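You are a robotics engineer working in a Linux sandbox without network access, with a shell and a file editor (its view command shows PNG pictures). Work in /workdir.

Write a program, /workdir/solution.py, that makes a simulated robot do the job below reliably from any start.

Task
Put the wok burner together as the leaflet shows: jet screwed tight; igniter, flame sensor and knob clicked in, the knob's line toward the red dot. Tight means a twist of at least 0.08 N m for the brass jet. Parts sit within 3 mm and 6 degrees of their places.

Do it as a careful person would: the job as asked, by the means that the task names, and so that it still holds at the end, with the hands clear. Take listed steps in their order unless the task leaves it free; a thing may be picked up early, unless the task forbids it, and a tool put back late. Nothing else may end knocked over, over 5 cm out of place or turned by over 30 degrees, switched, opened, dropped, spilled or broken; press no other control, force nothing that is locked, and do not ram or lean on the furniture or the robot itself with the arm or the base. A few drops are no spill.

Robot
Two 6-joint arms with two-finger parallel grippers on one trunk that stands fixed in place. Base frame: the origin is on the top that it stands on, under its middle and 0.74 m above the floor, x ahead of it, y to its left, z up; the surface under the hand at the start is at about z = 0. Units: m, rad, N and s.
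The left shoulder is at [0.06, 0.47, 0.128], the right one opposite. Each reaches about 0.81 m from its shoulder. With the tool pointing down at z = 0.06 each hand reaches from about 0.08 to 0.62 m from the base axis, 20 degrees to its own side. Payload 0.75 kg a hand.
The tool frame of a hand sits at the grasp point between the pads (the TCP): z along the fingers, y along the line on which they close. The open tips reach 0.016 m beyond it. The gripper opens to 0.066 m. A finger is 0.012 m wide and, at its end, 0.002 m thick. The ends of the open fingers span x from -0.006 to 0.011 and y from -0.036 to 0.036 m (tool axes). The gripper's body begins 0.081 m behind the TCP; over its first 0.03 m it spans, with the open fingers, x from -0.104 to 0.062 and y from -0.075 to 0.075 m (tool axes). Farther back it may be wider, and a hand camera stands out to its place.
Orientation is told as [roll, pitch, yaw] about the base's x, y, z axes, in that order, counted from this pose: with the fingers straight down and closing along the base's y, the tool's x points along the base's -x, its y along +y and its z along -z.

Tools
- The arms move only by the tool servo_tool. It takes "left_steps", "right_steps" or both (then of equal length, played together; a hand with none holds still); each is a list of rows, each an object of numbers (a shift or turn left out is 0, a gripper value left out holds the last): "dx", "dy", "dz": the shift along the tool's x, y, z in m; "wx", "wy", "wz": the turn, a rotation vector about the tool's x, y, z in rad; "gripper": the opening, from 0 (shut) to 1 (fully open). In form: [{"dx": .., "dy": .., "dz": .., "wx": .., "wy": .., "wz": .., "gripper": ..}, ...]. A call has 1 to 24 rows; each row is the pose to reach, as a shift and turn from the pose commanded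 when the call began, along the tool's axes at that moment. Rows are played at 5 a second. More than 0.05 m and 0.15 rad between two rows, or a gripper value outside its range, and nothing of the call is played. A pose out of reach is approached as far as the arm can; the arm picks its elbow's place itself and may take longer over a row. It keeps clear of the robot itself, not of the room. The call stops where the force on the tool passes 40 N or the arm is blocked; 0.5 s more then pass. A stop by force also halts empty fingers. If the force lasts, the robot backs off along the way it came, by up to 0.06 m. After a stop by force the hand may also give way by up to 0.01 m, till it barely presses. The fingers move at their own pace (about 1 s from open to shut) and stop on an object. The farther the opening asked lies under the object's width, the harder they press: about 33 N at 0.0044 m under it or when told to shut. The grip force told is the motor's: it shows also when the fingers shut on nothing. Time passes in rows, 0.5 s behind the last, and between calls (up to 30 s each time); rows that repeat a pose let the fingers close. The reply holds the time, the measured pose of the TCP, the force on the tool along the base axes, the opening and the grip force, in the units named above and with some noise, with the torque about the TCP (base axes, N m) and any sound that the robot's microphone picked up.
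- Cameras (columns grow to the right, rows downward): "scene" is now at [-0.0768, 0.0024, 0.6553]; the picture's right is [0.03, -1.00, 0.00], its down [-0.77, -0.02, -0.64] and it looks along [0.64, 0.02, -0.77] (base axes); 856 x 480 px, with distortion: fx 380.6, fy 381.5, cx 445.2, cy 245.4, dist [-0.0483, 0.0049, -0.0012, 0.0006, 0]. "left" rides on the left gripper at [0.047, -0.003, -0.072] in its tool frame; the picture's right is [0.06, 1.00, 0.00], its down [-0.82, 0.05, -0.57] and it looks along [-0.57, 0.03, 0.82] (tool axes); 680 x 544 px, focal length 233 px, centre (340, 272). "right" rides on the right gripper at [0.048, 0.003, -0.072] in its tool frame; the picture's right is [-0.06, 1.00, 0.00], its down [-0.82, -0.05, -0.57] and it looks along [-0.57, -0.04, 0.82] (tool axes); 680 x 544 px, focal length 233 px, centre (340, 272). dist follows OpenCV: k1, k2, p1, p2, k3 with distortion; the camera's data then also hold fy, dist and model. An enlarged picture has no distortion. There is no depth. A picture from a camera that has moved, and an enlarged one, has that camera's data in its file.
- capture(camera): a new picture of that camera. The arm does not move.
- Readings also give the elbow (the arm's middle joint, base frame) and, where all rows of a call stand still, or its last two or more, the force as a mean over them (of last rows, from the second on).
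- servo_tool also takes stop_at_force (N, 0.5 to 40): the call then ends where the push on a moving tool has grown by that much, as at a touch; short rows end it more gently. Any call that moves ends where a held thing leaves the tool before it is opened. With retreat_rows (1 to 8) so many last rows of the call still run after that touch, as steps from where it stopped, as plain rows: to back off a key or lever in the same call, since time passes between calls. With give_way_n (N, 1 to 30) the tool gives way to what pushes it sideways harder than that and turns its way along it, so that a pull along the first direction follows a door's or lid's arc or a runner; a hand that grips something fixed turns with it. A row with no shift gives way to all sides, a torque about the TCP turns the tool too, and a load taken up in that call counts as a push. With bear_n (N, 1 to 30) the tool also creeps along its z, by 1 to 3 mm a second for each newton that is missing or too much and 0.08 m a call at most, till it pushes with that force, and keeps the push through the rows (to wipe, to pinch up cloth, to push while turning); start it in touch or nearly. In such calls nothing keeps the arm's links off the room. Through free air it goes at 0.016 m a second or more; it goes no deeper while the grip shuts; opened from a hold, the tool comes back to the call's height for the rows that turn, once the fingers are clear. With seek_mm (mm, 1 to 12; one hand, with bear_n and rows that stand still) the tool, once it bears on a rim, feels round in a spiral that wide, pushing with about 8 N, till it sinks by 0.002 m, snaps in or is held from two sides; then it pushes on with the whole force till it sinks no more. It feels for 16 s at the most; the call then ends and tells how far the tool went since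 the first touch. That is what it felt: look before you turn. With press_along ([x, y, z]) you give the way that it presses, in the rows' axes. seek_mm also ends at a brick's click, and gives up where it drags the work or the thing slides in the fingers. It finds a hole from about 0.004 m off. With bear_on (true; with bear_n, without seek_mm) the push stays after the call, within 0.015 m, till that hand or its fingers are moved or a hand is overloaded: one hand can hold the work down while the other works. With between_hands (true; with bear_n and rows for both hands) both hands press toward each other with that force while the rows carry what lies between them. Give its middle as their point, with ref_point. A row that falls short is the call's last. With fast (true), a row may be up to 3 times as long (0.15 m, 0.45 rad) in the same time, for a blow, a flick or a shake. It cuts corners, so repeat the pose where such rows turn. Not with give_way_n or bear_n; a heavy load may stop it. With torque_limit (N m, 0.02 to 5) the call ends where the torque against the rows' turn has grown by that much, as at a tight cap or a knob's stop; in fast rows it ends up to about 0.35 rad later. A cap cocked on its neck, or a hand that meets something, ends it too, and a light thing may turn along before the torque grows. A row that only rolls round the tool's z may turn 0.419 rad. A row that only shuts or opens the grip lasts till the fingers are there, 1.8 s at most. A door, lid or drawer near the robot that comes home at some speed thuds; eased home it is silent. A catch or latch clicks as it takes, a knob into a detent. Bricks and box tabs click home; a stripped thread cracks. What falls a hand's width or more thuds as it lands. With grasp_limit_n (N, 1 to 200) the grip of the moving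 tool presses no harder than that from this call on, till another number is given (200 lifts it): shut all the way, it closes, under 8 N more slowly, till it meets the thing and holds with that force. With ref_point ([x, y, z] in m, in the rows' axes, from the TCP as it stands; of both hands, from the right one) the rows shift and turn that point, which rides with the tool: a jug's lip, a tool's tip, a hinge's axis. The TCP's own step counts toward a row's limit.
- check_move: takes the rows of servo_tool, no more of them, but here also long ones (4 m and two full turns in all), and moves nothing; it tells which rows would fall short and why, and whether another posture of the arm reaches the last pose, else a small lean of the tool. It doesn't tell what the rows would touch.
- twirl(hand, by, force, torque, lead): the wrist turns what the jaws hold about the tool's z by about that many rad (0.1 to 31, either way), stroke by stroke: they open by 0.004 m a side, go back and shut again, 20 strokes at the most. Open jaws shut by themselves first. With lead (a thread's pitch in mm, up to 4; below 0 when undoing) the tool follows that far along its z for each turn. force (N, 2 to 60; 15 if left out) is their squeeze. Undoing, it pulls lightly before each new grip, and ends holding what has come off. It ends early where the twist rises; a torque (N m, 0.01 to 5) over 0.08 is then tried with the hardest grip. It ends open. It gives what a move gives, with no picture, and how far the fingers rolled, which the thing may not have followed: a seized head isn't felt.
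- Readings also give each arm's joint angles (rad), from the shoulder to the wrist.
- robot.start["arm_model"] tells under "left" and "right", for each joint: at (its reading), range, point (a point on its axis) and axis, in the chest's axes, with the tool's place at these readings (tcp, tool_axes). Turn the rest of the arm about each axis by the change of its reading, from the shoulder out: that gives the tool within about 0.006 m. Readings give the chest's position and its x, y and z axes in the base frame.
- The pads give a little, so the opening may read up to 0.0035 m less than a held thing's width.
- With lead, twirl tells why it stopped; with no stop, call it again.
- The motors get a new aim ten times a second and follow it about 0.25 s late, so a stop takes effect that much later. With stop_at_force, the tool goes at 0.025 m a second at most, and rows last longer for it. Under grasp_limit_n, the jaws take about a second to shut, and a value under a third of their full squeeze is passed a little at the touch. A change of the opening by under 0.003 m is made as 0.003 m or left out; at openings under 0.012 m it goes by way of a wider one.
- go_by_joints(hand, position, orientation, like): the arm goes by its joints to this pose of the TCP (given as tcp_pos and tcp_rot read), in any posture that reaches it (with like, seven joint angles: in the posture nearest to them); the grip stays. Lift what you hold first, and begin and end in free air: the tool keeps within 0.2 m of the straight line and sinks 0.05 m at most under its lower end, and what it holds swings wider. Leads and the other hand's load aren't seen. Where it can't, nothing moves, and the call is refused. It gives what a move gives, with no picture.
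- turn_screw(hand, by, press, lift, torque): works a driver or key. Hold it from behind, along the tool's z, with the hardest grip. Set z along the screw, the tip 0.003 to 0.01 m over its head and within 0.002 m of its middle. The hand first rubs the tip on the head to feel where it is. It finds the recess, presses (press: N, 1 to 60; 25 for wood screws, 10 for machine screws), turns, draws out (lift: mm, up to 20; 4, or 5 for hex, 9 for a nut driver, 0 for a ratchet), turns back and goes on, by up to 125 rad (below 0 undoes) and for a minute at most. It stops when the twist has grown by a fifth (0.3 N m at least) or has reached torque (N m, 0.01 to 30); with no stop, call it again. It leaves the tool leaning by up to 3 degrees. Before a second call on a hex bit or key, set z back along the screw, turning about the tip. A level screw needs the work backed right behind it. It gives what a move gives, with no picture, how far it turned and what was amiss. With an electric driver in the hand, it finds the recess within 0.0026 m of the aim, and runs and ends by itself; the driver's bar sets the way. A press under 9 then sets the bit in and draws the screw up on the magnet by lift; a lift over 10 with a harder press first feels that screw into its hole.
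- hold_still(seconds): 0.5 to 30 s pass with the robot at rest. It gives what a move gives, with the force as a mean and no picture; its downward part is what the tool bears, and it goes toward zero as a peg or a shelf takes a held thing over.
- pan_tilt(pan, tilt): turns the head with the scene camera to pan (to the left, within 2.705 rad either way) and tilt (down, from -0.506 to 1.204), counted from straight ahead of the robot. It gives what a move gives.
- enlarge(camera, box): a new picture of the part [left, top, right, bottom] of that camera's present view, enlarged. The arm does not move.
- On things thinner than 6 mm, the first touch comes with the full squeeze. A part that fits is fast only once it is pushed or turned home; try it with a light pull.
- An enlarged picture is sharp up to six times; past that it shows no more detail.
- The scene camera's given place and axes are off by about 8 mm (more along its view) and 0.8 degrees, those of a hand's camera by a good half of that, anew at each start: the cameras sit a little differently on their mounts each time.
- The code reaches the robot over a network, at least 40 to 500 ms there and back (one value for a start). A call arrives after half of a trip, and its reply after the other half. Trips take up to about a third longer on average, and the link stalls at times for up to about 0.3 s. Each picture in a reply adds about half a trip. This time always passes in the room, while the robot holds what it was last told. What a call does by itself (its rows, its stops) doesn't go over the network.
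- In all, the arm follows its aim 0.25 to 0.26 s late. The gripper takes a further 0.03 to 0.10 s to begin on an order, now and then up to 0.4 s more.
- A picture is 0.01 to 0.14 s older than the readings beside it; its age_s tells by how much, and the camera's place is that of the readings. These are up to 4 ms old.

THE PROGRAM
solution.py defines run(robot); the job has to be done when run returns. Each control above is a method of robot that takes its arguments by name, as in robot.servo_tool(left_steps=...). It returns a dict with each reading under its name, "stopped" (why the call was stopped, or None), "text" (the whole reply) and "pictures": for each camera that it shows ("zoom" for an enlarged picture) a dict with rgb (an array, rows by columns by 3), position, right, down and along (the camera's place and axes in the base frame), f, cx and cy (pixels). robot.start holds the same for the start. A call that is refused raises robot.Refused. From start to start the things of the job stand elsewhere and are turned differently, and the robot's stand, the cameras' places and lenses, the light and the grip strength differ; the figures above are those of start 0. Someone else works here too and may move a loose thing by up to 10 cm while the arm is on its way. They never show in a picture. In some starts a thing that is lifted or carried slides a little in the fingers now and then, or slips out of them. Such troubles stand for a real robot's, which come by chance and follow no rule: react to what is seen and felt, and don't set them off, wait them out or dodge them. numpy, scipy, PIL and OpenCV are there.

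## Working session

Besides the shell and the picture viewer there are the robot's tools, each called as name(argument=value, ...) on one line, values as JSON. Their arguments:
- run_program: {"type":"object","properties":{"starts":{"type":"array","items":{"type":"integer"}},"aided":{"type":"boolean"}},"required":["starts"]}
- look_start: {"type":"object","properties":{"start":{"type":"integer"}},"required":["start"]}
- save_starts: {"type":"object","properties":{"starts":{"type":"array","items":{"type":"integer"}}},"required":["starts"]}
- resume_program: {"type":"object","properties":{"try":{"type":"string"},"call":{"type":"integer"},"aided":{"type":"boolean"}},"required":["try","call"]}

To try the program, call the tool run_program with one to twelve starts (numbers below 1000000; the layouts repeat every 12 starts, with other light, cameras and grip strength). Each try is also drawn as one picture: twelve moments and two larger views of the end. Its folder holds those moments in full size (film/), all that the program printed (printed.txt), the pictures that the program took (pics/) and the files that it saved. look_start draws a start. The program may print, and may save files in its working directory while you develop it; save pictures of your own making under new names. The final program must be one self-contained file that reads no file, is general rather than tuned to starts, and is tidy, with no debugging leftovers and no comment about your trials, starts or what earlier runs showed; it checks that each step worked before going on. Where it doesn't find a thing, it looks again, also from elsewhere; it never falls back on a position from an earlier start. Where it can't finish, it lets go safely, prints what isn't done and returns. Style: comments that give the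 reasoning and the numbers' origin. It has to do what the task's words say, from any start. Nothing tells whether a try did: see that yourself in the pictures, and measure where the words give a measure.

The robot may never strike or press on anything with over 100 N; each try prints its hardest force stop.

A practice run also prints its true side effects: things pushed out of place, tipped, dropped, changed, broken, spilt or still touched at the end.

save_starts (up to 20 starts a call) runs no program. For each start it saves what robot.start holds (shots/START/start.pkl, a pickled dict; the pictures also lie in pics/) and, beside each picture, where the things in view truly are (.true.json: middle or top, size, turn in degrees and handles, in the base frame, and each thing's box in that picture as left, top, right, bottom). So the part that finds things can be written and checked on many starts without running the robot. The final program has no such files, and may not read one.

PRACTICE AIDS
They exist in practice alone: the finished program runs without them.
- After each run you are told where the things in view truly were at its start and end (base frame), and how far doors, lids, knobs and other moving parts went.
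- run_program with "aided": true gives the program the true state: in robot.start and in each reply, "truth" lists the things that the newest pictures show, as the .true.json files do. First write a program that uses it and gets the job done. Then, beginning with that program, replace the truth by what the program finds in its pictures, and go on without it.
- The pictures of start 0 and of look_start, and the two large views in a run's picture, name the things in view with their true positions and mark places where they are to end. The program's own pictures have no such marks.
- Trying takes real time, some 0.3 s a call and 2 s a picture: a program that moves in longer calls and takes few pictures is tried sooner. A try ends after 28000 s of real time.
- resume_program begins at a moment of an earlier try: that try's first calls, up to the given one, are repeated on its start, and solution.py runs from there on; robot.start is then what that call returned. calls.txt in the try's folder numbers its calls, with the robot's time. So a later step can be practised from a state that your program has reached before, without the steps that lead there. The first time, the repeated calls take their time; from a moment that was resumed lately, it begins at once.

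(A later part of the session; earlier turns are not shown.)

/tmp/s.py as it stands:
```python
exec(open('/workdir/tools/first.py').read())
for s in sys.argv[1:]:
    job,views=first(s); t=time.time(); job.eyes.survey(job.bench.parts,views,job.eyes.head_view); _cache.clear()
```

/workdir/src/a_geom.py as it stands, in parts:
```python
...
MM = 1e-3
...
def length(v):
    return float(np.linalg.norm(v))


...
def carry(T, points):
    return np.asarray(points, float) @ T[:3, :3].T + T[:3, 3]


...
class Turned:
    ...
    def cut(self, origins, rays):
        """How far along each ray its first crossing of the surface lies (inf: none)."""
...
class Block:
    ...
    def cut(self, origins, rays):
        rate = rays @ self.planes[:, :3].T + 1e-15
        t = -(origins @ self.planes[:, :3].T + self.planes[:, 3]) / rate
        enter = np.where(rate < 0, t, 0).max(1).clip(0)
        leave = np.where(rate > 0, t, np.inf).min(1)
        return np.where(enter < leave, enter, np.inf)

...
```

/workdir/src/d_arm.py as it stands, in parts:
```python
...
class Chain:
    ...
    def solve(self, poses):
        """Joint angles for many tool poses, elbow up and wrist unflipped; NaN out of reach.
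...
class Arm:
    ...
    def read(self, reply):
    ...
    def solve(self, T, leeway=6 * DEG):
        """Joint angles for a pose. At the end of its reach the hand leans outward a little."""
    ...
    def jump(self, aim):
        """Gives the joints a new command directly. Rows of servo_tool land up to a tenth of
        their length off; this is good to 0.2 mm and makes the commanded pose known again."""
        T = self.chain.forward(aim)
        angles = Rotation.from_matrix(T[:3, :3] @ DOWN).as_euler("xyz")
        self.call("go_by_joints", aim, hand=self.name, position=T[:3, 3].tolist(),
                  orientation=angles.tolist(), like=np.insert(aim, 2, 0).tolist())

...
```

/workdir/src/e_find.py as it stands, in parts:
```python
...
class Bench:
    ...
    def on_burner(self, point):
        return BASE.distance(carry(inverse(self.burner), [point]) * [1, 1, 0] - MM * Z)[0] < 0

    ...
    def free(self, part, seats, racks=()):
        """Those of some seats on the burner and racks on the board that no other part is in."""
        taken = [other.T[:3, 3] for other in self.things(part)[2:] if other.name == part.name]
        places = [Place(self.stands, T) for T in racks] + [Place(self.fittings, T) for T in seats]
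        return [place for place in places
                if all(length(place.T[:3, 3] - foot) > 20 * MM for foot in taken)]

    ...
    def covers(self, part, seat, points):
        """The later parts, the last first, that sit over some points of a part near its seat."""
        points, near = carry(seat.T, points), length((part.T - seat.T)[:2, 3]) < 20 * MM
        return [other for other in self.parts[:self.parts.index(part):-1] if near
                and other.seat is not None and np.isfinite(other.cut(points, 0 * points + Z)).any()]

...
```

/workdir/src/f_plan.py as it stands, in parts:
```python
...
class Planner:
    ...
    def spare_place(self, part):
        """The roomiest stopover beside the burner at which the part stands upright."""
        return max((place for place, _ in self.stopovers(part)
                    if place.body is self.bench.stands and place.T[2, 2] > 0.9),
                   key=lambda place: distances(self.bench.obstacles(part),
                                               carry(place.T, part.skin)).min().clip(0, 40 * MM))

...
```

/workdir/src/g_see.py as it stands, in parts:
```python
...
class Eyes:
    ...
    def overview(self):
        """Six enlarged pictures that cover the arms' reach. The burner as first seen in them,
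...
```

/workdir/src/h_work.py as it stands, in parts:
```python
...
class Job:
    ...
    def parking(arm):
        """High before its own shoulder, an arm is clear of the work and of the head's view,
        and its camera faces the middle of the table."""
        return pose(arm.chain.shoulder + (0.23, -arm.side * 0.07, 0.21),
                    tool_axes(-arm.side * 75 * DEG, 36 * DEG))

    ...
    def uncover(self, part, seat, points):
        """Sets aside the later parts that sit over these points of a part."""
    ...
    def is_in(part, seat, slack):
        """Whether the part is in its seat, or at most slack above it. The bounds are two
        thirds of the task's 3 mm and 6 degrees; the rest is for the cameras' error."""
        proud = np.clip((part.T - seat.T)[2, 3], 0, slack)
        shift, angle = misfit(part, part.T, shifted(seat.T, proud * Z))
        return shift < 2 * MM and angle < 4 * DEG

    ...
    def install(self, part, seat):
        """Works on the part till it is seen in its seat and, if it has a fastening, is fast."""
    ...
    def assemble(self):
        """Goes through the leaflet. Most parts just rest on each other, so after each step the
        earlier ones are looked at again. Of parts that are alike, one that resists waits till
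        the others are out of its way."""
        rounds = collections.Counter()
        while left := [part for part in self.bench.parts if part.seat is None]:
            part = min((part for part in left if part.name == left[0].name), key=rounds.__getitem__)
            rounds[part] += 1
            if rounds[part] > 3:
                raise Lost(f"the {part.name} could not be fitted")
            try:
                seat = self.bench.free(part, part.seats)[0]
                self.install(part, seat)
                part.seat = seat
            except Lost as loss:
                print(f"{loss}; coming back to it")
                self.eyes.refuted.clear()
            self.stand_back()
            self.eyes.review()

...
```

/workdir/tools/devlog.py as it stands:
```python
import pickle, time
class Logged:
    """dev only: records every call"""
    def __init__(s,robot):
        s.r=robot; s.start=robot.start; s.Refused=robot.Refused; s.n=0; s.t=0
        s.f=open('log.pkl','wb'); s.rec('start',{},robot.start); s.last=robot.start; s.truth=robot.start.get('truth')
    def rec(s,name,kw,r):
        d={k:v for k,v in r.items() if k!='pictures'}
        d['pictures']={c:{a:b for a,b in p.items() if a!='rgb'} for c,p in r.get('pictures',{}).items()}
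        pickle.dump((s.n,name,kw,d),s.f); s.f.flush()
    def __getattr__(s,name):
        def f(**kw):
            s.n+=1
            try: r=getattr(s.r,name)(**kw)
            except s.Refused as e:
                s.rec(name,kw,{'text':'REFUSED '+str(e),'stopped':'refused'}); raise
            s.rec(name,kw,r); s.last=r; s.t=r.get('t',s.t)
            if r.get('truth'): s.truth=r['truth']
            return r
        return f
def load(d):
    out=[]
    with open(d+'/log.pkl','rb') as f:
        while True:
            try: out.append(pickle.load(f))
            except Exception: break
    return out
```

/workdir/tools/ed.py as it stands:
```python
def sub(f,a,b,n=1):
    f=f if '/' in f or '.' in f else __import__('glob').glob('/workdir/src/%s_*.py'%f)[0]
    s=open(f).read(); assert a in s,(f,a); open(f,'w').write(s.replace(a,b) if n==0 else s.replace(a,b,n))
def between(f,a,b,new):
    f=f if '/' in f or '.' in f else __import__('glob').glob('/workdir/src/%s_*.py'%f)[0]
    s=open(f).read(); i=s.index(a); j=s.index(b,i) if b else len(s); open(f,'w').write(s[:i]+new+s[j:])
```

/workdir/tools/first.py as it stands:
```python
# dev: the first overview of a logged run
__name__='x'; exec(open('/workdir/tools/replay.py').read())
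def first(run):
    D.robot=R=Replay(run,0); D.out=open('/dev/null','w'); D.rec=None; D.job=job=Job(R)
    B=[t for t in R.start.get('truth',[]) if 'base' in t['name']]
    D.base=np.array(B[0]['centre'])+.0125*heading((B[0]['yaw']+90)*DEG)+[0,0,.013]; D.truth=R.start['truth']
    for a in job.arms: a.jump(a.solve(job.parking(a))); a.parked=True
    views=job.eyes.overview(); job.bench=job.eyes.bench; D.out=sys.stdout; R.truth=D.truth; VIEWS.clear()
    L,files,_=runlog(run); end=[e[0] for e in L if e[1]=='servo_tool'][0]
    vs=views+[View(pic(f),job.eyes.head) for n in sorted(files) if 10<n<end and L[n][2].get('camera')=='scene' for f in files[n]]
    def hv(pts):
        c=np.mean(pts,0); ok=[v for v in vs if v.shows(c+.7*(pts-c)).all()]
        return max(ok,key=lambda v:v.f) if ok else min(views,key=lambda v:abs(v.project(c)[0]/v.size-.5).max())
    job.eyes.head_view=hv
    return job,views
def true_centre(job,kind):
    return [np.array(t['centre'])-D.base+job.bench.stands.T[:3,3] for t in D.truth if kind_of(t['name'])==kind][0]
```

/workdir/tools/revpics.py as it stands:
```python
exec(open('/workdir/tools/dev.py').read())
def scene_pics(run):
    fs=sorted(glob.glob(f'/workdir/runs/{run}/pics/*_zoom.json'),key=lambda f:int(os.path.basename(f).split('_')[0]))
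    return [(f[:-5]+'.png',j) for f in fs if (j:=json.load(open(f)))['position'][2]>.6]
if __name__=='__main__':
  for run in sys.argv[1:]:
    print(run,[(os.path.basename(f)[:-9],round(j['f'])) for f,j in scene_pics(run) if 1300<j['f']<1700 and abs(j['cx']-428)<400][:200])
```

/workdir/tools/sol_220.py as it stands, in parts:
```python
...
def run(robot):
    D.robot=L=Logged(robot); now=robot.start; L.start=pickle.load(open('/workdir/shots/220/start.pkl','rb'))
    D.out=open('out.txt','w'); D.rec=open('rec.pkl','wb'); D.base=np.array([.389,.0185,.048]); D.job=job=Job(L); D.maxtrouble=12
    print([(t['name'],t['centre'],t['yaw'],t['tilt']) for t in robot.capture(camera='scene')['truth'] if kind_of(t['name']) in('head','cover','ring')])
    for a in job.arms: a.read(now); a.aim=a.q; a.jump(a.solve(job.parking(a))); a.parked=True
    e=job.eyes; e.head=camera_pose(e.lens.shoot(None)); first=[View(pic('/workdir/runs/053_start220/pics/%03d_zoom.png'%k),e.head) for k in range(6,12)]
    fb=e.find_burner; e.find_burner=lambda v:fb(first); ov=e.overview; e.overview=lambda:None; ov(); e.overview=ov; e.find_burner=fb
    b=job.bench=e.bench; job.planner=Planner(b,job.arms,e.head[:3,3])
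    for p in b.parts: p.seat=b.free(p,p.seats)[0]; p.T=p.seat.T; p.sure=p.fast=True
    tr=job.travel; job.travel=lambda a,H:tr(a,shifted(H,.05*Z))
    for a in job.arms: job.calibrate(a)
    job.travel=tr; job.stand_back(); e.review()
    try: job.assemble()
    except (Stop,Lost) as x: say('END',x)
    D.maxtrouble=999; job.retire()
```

```bash
cd /workdir; python3 tools/t_review.py '058_*' | cut -c1-330; ls runs/058_start235/pics | grep png | head -12 | tr '\n' ' '
sed -e "s#shots/220#shots/235#; s#053_start220#058_start235#; s#\[.389,.0185,.048\]#[.3675,.0507,.056]#" -e "s#job.stand_back(); e.review()#job.stand_back(); e.review(); r=b.parts[5]; r.seat=None; r.sure=r.fast=False#" tools/sol_220.py > tools/sol_235.py; cp tools/sol_235.py solution.py
```

```text
[('t228', 15), ('t229', 15), ('t230', 15), ('t231', 15), ('t232', 15), ('t233', 15), ('t234', 15), ('t235', 16), ('t236', 15), ('t237', 15), ('t238', 15), ('t239', 15)]
jet 48 med 0.58 | 238:283 k1 0.54/229 o0.60 p0.62 | 238:209 k0 0.53/229 o0.59 p0.62 | 238:420 k2 0.55/229 o0.59 p0.62 | 231:406 k3 0.69/203 o0.71 p0.60 | 231:211 k0 0.60/228 o0.62 p0.62 | 231:357 k2 0.61/229 o0.62 p0.62 | 239:313 k1 0.58/228 o0.60 p0.59
igniter 168 med 0.53 | 235:1020 k14 0.40/126 o0.39 p0.26 | 235:956 k13 0.44/126 o0.46 p0.36 | 236:1042 k13 0.45/132 o0.45 p0.09 | 235:860 k11 0.45/126 o0.47 p0.36 | 235:912 k12 0.46/126 o0.45 p0.36 | 233:528 k3 0.52/153 o0.56 p0.45 | 233:843 k9 0.46/126 o0.45 p0.35
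flame sensor 156 med 0.56 | 238:1124 k13 0.54/137 o0.60 p0.38 | 233:1269 k14 0.53/146 o0.58 p0.43 | 238:1073 k12 0.56/143 o0.61 p0.37 | 233:1142 k13 0.54/148 o0.59 p0.43 | 238:978 k11 0.56/143 o0.61 p0.40 | 238:1265 k14 0.58/137 o0.63 p0.38 | 238:692 k8 0.55/139 o0.60 p0.40
mixing tube 12 med 0.72 | 232:392 k3 0.74/336 o0.73 p0.53 | 229:459 k3 0.81/390 o0.79 p0.54 | 233:528 k3 0.71/372 o0.68 p0.52 | 238:464 k3 0.77/364 o0.74 p0.48 | 236:421 k3 0.76/390 o0.73 p0.42 | 235:392 k3 0.77/385 o0.73 p0.49 | 234:441 k3 0.77/390 o0.74 p0.49
burner head 132 med 0.68 | 232:1029 k12 0.66/211 o0.68 p0.51 | 232:1234 k14 0.65/211 o0.67 p0.51 | 233:1142 k13 0.67/238 o0.69 p0.48 | 232:629 k8 0.67/247 o0.69 p0.52 | 234:650 k8 0.68/265 o0.70 p0.50 | 232:972 k11 0.67/237 o0.69 p0.51 | 232:894 k10 0.67/239 o0.69 p0.51
flame ring 12 med 0.82 | 228:539 k5 0.82/551 o0.83 p0.82 | 236:508 k5 0.78/549 o0.79 p0.80 | 237:518 k5 0.79/549 o0.79 p0.81 | 232:479 k5 0.82/544 o0.82 p0.74 | 239:561 k5 0.82/549 o0.82 p0.77 | 230:692 k5 0.82/548 o0.82 p0.74 | 231:494 k5 0.82/533 o0.81 p0.63
cover ring 108 med 0.79 | 235:1020 k14 0.21/674 o0.77 p0.53 | 231:734 k10 0.78/706 o0.79 p0.70 | 236:874 k10 0.77/711 o0.78 p0.79 | 235:622 k8 0.79/749 o0.79 p0.72 | 235:523 k6 0.78/749 o0.79 p0.72 | 231:871 k13 0.78/665 o0.79 p0.71 | 235:707 k9 0.79/712 o0.80 p0.71
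crown 12 med 0.81 | 229:656 k7 0.75/322 o0.75 p0.65 | 234:607 k7 0.81/378 o0.81 p0.60 | 238:638 k7 0.78/331 o0.77 p0.64 | 230:847 k7 0.81/378 o0.78 p0.65 | 228:659 k7 0.82/378 o0.79 p0.65 | 233:716 k7 0.79/378 o0.76 p0.58 | 236:603 k7 0.79/378 o0.76 p0.56
centre disc 84 med 0.67 | 229:941 k13 0.59/304 o0.64 p0.63 | 229:894 k12 0.62/304 o0.65 p0.64 | 229:751 k9 0.64/304 o0.65 p0.63 | 235:912 k12 0.65/304 o0.67 p0.63 | 229:851 k11 0.63/304 o0.64 p0.64 | 235:622 k8 0.66/304 o0.67 p0.63 | 228:1006 k12 0.70/304 o0.71 p0.78
pan support 216 med 0.71 | 238:1124 k13 0.66/126 o0.80 p0.81 | 238:808 k9 0.67/126 o0.80 p0.82 | 238:1265 k14 0.66/126 o0.79 p0.84 | 238:978 k11 0.67/126 o0.80 p0.82 | 238:904 k10 0.68/126 o0.80 p0.82 | 231:828 k12 0.68/127 o0.80 p0.75 | 238:1073 k12 0.68/126 o0.80 p0.82
bezel 12 med 0.90 | 237:863 k13 0.86/131 o0.89 p0.26 | 231:871 k13 0.90/114 o0.92 p0.41 | 232:1067 k13 0.88/124 o0.89 p0.31 | 239:928 k13 0.90/107 o0.90 p0.41 | 233:1142 k13 0.88/122 o0.89 p0.45 | 236:1042 k13 0.89/114 o0.89 p0.26 | 228:1049 k13 0.92/104 o0.92 p0.39
knob 12 med 0.73 | 232:1234 k14 0.72/294 o0.75 p0.72 | 233:1269 k14 0.70/277 o0.73 p0.82 | 237:940 k14 0.71/290 o0.74 p0.78 | 235:1020 k14 0.72/269 o0.74 p0.72 | 229:1031 k14 0.73/242 o0.74 p0.83 | 236:1157 k14 0.76/260 o0.77 p0.83 | 231:931 k14 0.78/249 o0.79 p0.58
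000_left.png 000_right.png 000_scene.png 005_scene.png 006_zoom.png 007_zoom.png 008_zoom.png 009_zoom.png 010_zoom.png 011_zoom.png 012_zoom.png 013_zoom.png 
```

resume_program(try="058_start235", call=959, aided=true)

```text
start 235: the program ran to its end; ended at 1712 s after 280 calls; force stops 0; side effects: none; picture: runs/060_start235/film.png
truly, at the start (base frame, m): grey mixing tube middle [0.174, 0.269, 0.012], turned -121.0 degrees; grey burner head middle [0.447, 0.259, 0.023], turned -96.0 degrees; large brass flame ring middle [0.475, 0.446, 0.017], turned 164.0 degrees; black cover ring middle [0.298, 0.418, 0.017], turned 139.0 degrees; small brass crown middle [0.352, -0.369, 0.02], turned 149.0 degrees; black centre disc middle [0.295, -0.168, 0.018], turned -172.0 degrees; black pan support arm middle [0.432, -0.147, 0.05], turned -6.0 degrees; black pan support arm middle [0.426, -0.206, 0.05], turned -6.0 degrees; black pan support arm middle [0.42, -0.266, 0.05], turned -6.0 degrees; black pan support arm middle [0.414, -0.326, 0.05], turned -6.0 degrees; green bezel middle [0.289, -0.319, 0.021], turned -96.0 degrees; brass jet middle [0.148, -0.121, 0.007], turned 115.0 degrees; white igniter middle [0.272, -0.229, 0.017], turned 5.0 degrees; copper flame sensor middle [0.174, -0.278, 0.017], turned 139.0 degrees; black control knob middle [0.134, -0.221, 0.01], turned 69.0 degrees; steel burner base middle [0.355, 0.052, 0.043], turned -96.0 degrees
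truly, at the end (base frame, m): grey mixing tube middle [0.367, 0.051, 0.069], turned 179.0 degrees; grey burner head middle [0.367, 0.051, 0.087], turned -95.0 degrees; large brass flame ring middle [0.366, 0.056, 0.098], turned -174.0 degrees; black cover ring middle [0.366, 0.056, 0.105], turned 106.0 degrees; small brass crown middle [0.367, 0.052, 0.097], turned 130.0 degrees; black centre disc middle [0.367, 0.052, 0.106], turned -176.0 degrees; black pan support arm middle [0.303, -0.002, 0.095], turned -140.0 degrees; black pan support arm middle [0.42, -0.014, 0.095], turned -51.0 degrees; black pan support arm middle [0.432, 0.103, 0.095], turned 39.0 degrees; black pan support arm middle [0.315, 0.115, 0.095], turned 130.0 degrees; green bezel middle [0.253, 0.062, 0.058], turned 99.0 degrees; white igniter middle [0.375, 0.119, 0.079], turned -106.0 degrees; copper flame sensor middle [0.361, -0.018, 0.079], turned -57.0 degrees; black control knob middle [0.253, 0.062, 0.073], turned -95.0 degrees
[('grey burner head', [0.367, 0.051, 0.087], -95.0, 0), ('large brass flame ring', [0.366, 0.056, 0.098], -174.0, 4), ('black cover ring', [0.371, 0.055, 0.109], 104.0, 8)]
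the cover ring has left its seat
the fingers shut to 17 mm on the flame ring; trying again
the flame ring is not where it was seen; looking on
the flame ring is nowhere to be seen; coming back to it
the flame ring is nowhere to be seen; coming back to it
the flame ring is nowhere to be seen; coming back to it
```

```bash
cd /workdir && cp bak/solution_058.py solution.py; d=$(ls -d runs/*_start235 | tail -1); echo $d; grep -v "seen_at\|find_hand\|track_b\|side_v\|travel\|jaws" $d/out.txt | sed -n '4,45p' | cut -c1-210
```

```text
runs/060_start235
  55  1360 review ['UNSEATED cover ring'] 0.00/0 0.00/0 0.40/126 0.39/128 0.54/154 0.49/137 0.00/0 0.00/0 0.58/267 0.56/125 0.58/263 0.49/66 0.64/116 0.21/674 0.77/649 0.58/13 0.73/25 0.66/304 0.66/304 0.66/126
  61  1360 survey flame ring? ERR [ 1.2 -5.1 -3.5] tilt 0/4; cover ring? ERR [-0.1  0.1 -0.9] tilt 8/8 0.75/649 0.65/225 (0.1s) 
  63  1368 inspect right flame ring at [ 0.4 -0.2 32.7] tilt 0.0 yaw -0.0 ERR [ 1.6 -5.3 -2.8] tilt 0/4 0.41/199 0.46/222 0.80/147 (2.0s) 
  67  1368 measure right flame ring at [-1.8  4.5 35.6] tilt 4.0 yaw 0.0 ERR [-0.3  0.   0.1] tilt 4/4 0.49/1641 0.58/2538 0.57/1910 0.33/512 0.75/521 (0.8s) 
  67  1368 leg flame ring left lean 9 -> [ 0.  0. 38.] lean 8 room [12. 12.]  (9.1s) 
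  70  1390 inspect left flame ring at [-2.4  4.4 35.5] tilt 4.0 yaw -161.6 ERR [-0.9  0.  -0. ] tilt 4/4 0.61/121 0.68/131 (0.1s) 
  72  1393 move left miss [-0.1  0.  -2.7 -0.   0.1 -0.1] F[1.3, -3.0, 5.2] gap 25.6   (0.0s) 
  73  1393 inspect left flame ring at [-2.2  4.3 35.7] tilt 4.0 yaw -161.6 ERR [-0.7 -0.1  0.1] tilt 4/4 0.69/122 0.69/121 (0.1s) 
  75  1396 move left miss [ 1.   0.4  1.1 -0.1  0.   0. ] F[1.7, -2.8, 4.4] gap 25.6   (0.0s) 
  79  1401 approach left miss [ 0.2 -0.  -0.4 -0.  -0.3 -0. ] F[1.7, -2.5, 4.7] gap 25.6   (0.0s) 
  80  1402 take flame ring 0.61/121 0.68/131 0.69/122 0.69/121 (9.5s)  !!the fingers shut to 17 mm on the flame ring
  80  1402 RECOVER <run_path>.Trouble: the fingers shut to 17 mm on the flame ring
  83  1407 move left miss [ 0.6 -0.5  1.7 -0.1 -0.1  0.1] F[1.4, 0.4, -5.9] gap 22.4   (0.0s) 
  90  1411 survey flame ring? ERR [-0.6 -0.1  0.1] tilt 4/4; cover ring? ERR [ 5.  -0.9  3.1] tilt 8/4 0.71/663 0.58/201 (0.1s) 
  92  1418 inspect flame ring none 0.32/255 0.30/198 0.28/192 0.46/178 (1.9s)  !!the flame ring is not where it was seen
  92  1418 RECOVER <run_path>.Trouble: the flame ring is not where it was seen
  95  1424 move left miss [-0.7  0.3 -0.8  0.4  0.2 -0. ] F[0.7, -0.5, -5.7] gap 65.9   (0.0s) 
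 102  1428 survey flame ring? NONE; cover ring? ERR [ 5.  -0.9  3.1] tilt 8/4 0.71/663 (0.7s) 
 108  1428 survey flame ring? NONE; cover ring? ERR [ 5.  -0.9  3.1] tilt 8/4 0.71/663 (0.7s) 
 114  1428 survey flame ring? NONE; cover ring? ERR [ 5.  -0.9  3.1] tilt 8/4 0.70/663 (0.7s) 
 116  1443 survey flame ring? NONE; cover ring? ERR [ 5.  -0.9  3.1] tilt 8/4  (0.5s) 
 120  1455 survey flame ring? NONE; cover ring? ERR [ 5.  -0.9  3.1] tilt 8/4  (0.5s) 
 124  1468 survey flame ring? NONE; cover ring? ERR [ 5.  -0.9  3.1] tilt 8/4  (0.5s) 
 127  1475 survey flame ring? NONE; cover ring? ERR [ 5.  -0.9  3.1] tilt 8/4  (0.5s) 
 130  1483 survey flame ring? NONE; cover ring? ERR [ 5.  -0.9  3.1] tilt 8/4  (0.5s) 
 133  1490 survey flame ring? NONE; cover ring? ERR [ 5.  -0.9  3.1] tilt 8/4  (0.5s) 
 136  1497 survey flame ring? NONE; cover ring? ERR [ 5.  -0.9  3.1] tilt 8/4  (0.4s) 
 139  1505 survey flame ring? NONE; cover ring? ERR [ 5.  -0.9  3.1] tilt 8/4  (0.4s) 
 146  1509 survey flame ring? NONE; cover ring? ERR [ 5.  -0.9  3.1] tilt 8/4 0.70/663 (0.8s) 
 152  1509 survey flame ring? NONE; cover ring? ERR [ 5.  -0.9  3.1] tilt 8/4 0.71/663 (0.8s) 
 152  1509 install ======== flame ring FAILED wall 1833 0.64/3201 0.70/663 0.64/3201 0.70/663 0.64/3201 0.71/663 (29.3s) 
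 153  1509 review [] 0.00/0 0.00/0 0.40/103 0.42/102 0.54/154 0.48/137 0.00/0 0.00/0 0.62/391 0.62/188 0.62/391 0.19/15 0.57/21 0.66/304 0.67/304 0.68/126 0.78/122 0.72/120 0.75/116 0.72/123 0.76/119 0.70/126 0
 159  1509 survey flame ring? NONE; cover ring? ERR [ 5.  -0.9  3.1] tilt 8/4 0.71/663 (0.8s) 
 165  1509 survey flame ring? NONE; cover ring? ERR [ 5.  -0.9  3.1] tilt 8/4 0.71/663 (0.8s) 
 171  1509 survey flame ring? NONE; cover ring? ERR [ 5.  -0.9  3.1] tilt 8/4 0.71/663 (0.8s) 
 177  1509 survey flame ring? NONE; cover ring? ERR [ 5.  -0.9  3.1] tilt 8/4 0.70/663 (0.9s) 
 179  1539 survey flame ring? NONE; cover ring? ERR [ 5.  -0.9  3.1] tilt 8/4  (0.5s) 
 183  1551 survey flame ring? NONE; cover ring? ERR [ 5.  -0.9  3.1] tilt 8/4  (0.6s) 
 187  1564 survey flame ring? NONE; cover ring? ERR [ 5.  -0.9  3.1] tilt 8/4  (0.6s) 
 190  1572 survey flame ring? NONE; cover ring? ERR [ 5.  -0.9  3.1] tilt 8/4  (0.5s) 
 193  1579 survey flame ring? NONE; cover ring? ERR [ 5.  -0.9  3.1] tilt 8/4  (0.6s) 
 196  1586 survey flame ring? NONE; cover ring? ERR [ 5.  -0.9  3.1] tilt 8/4  (0.6s) 
```

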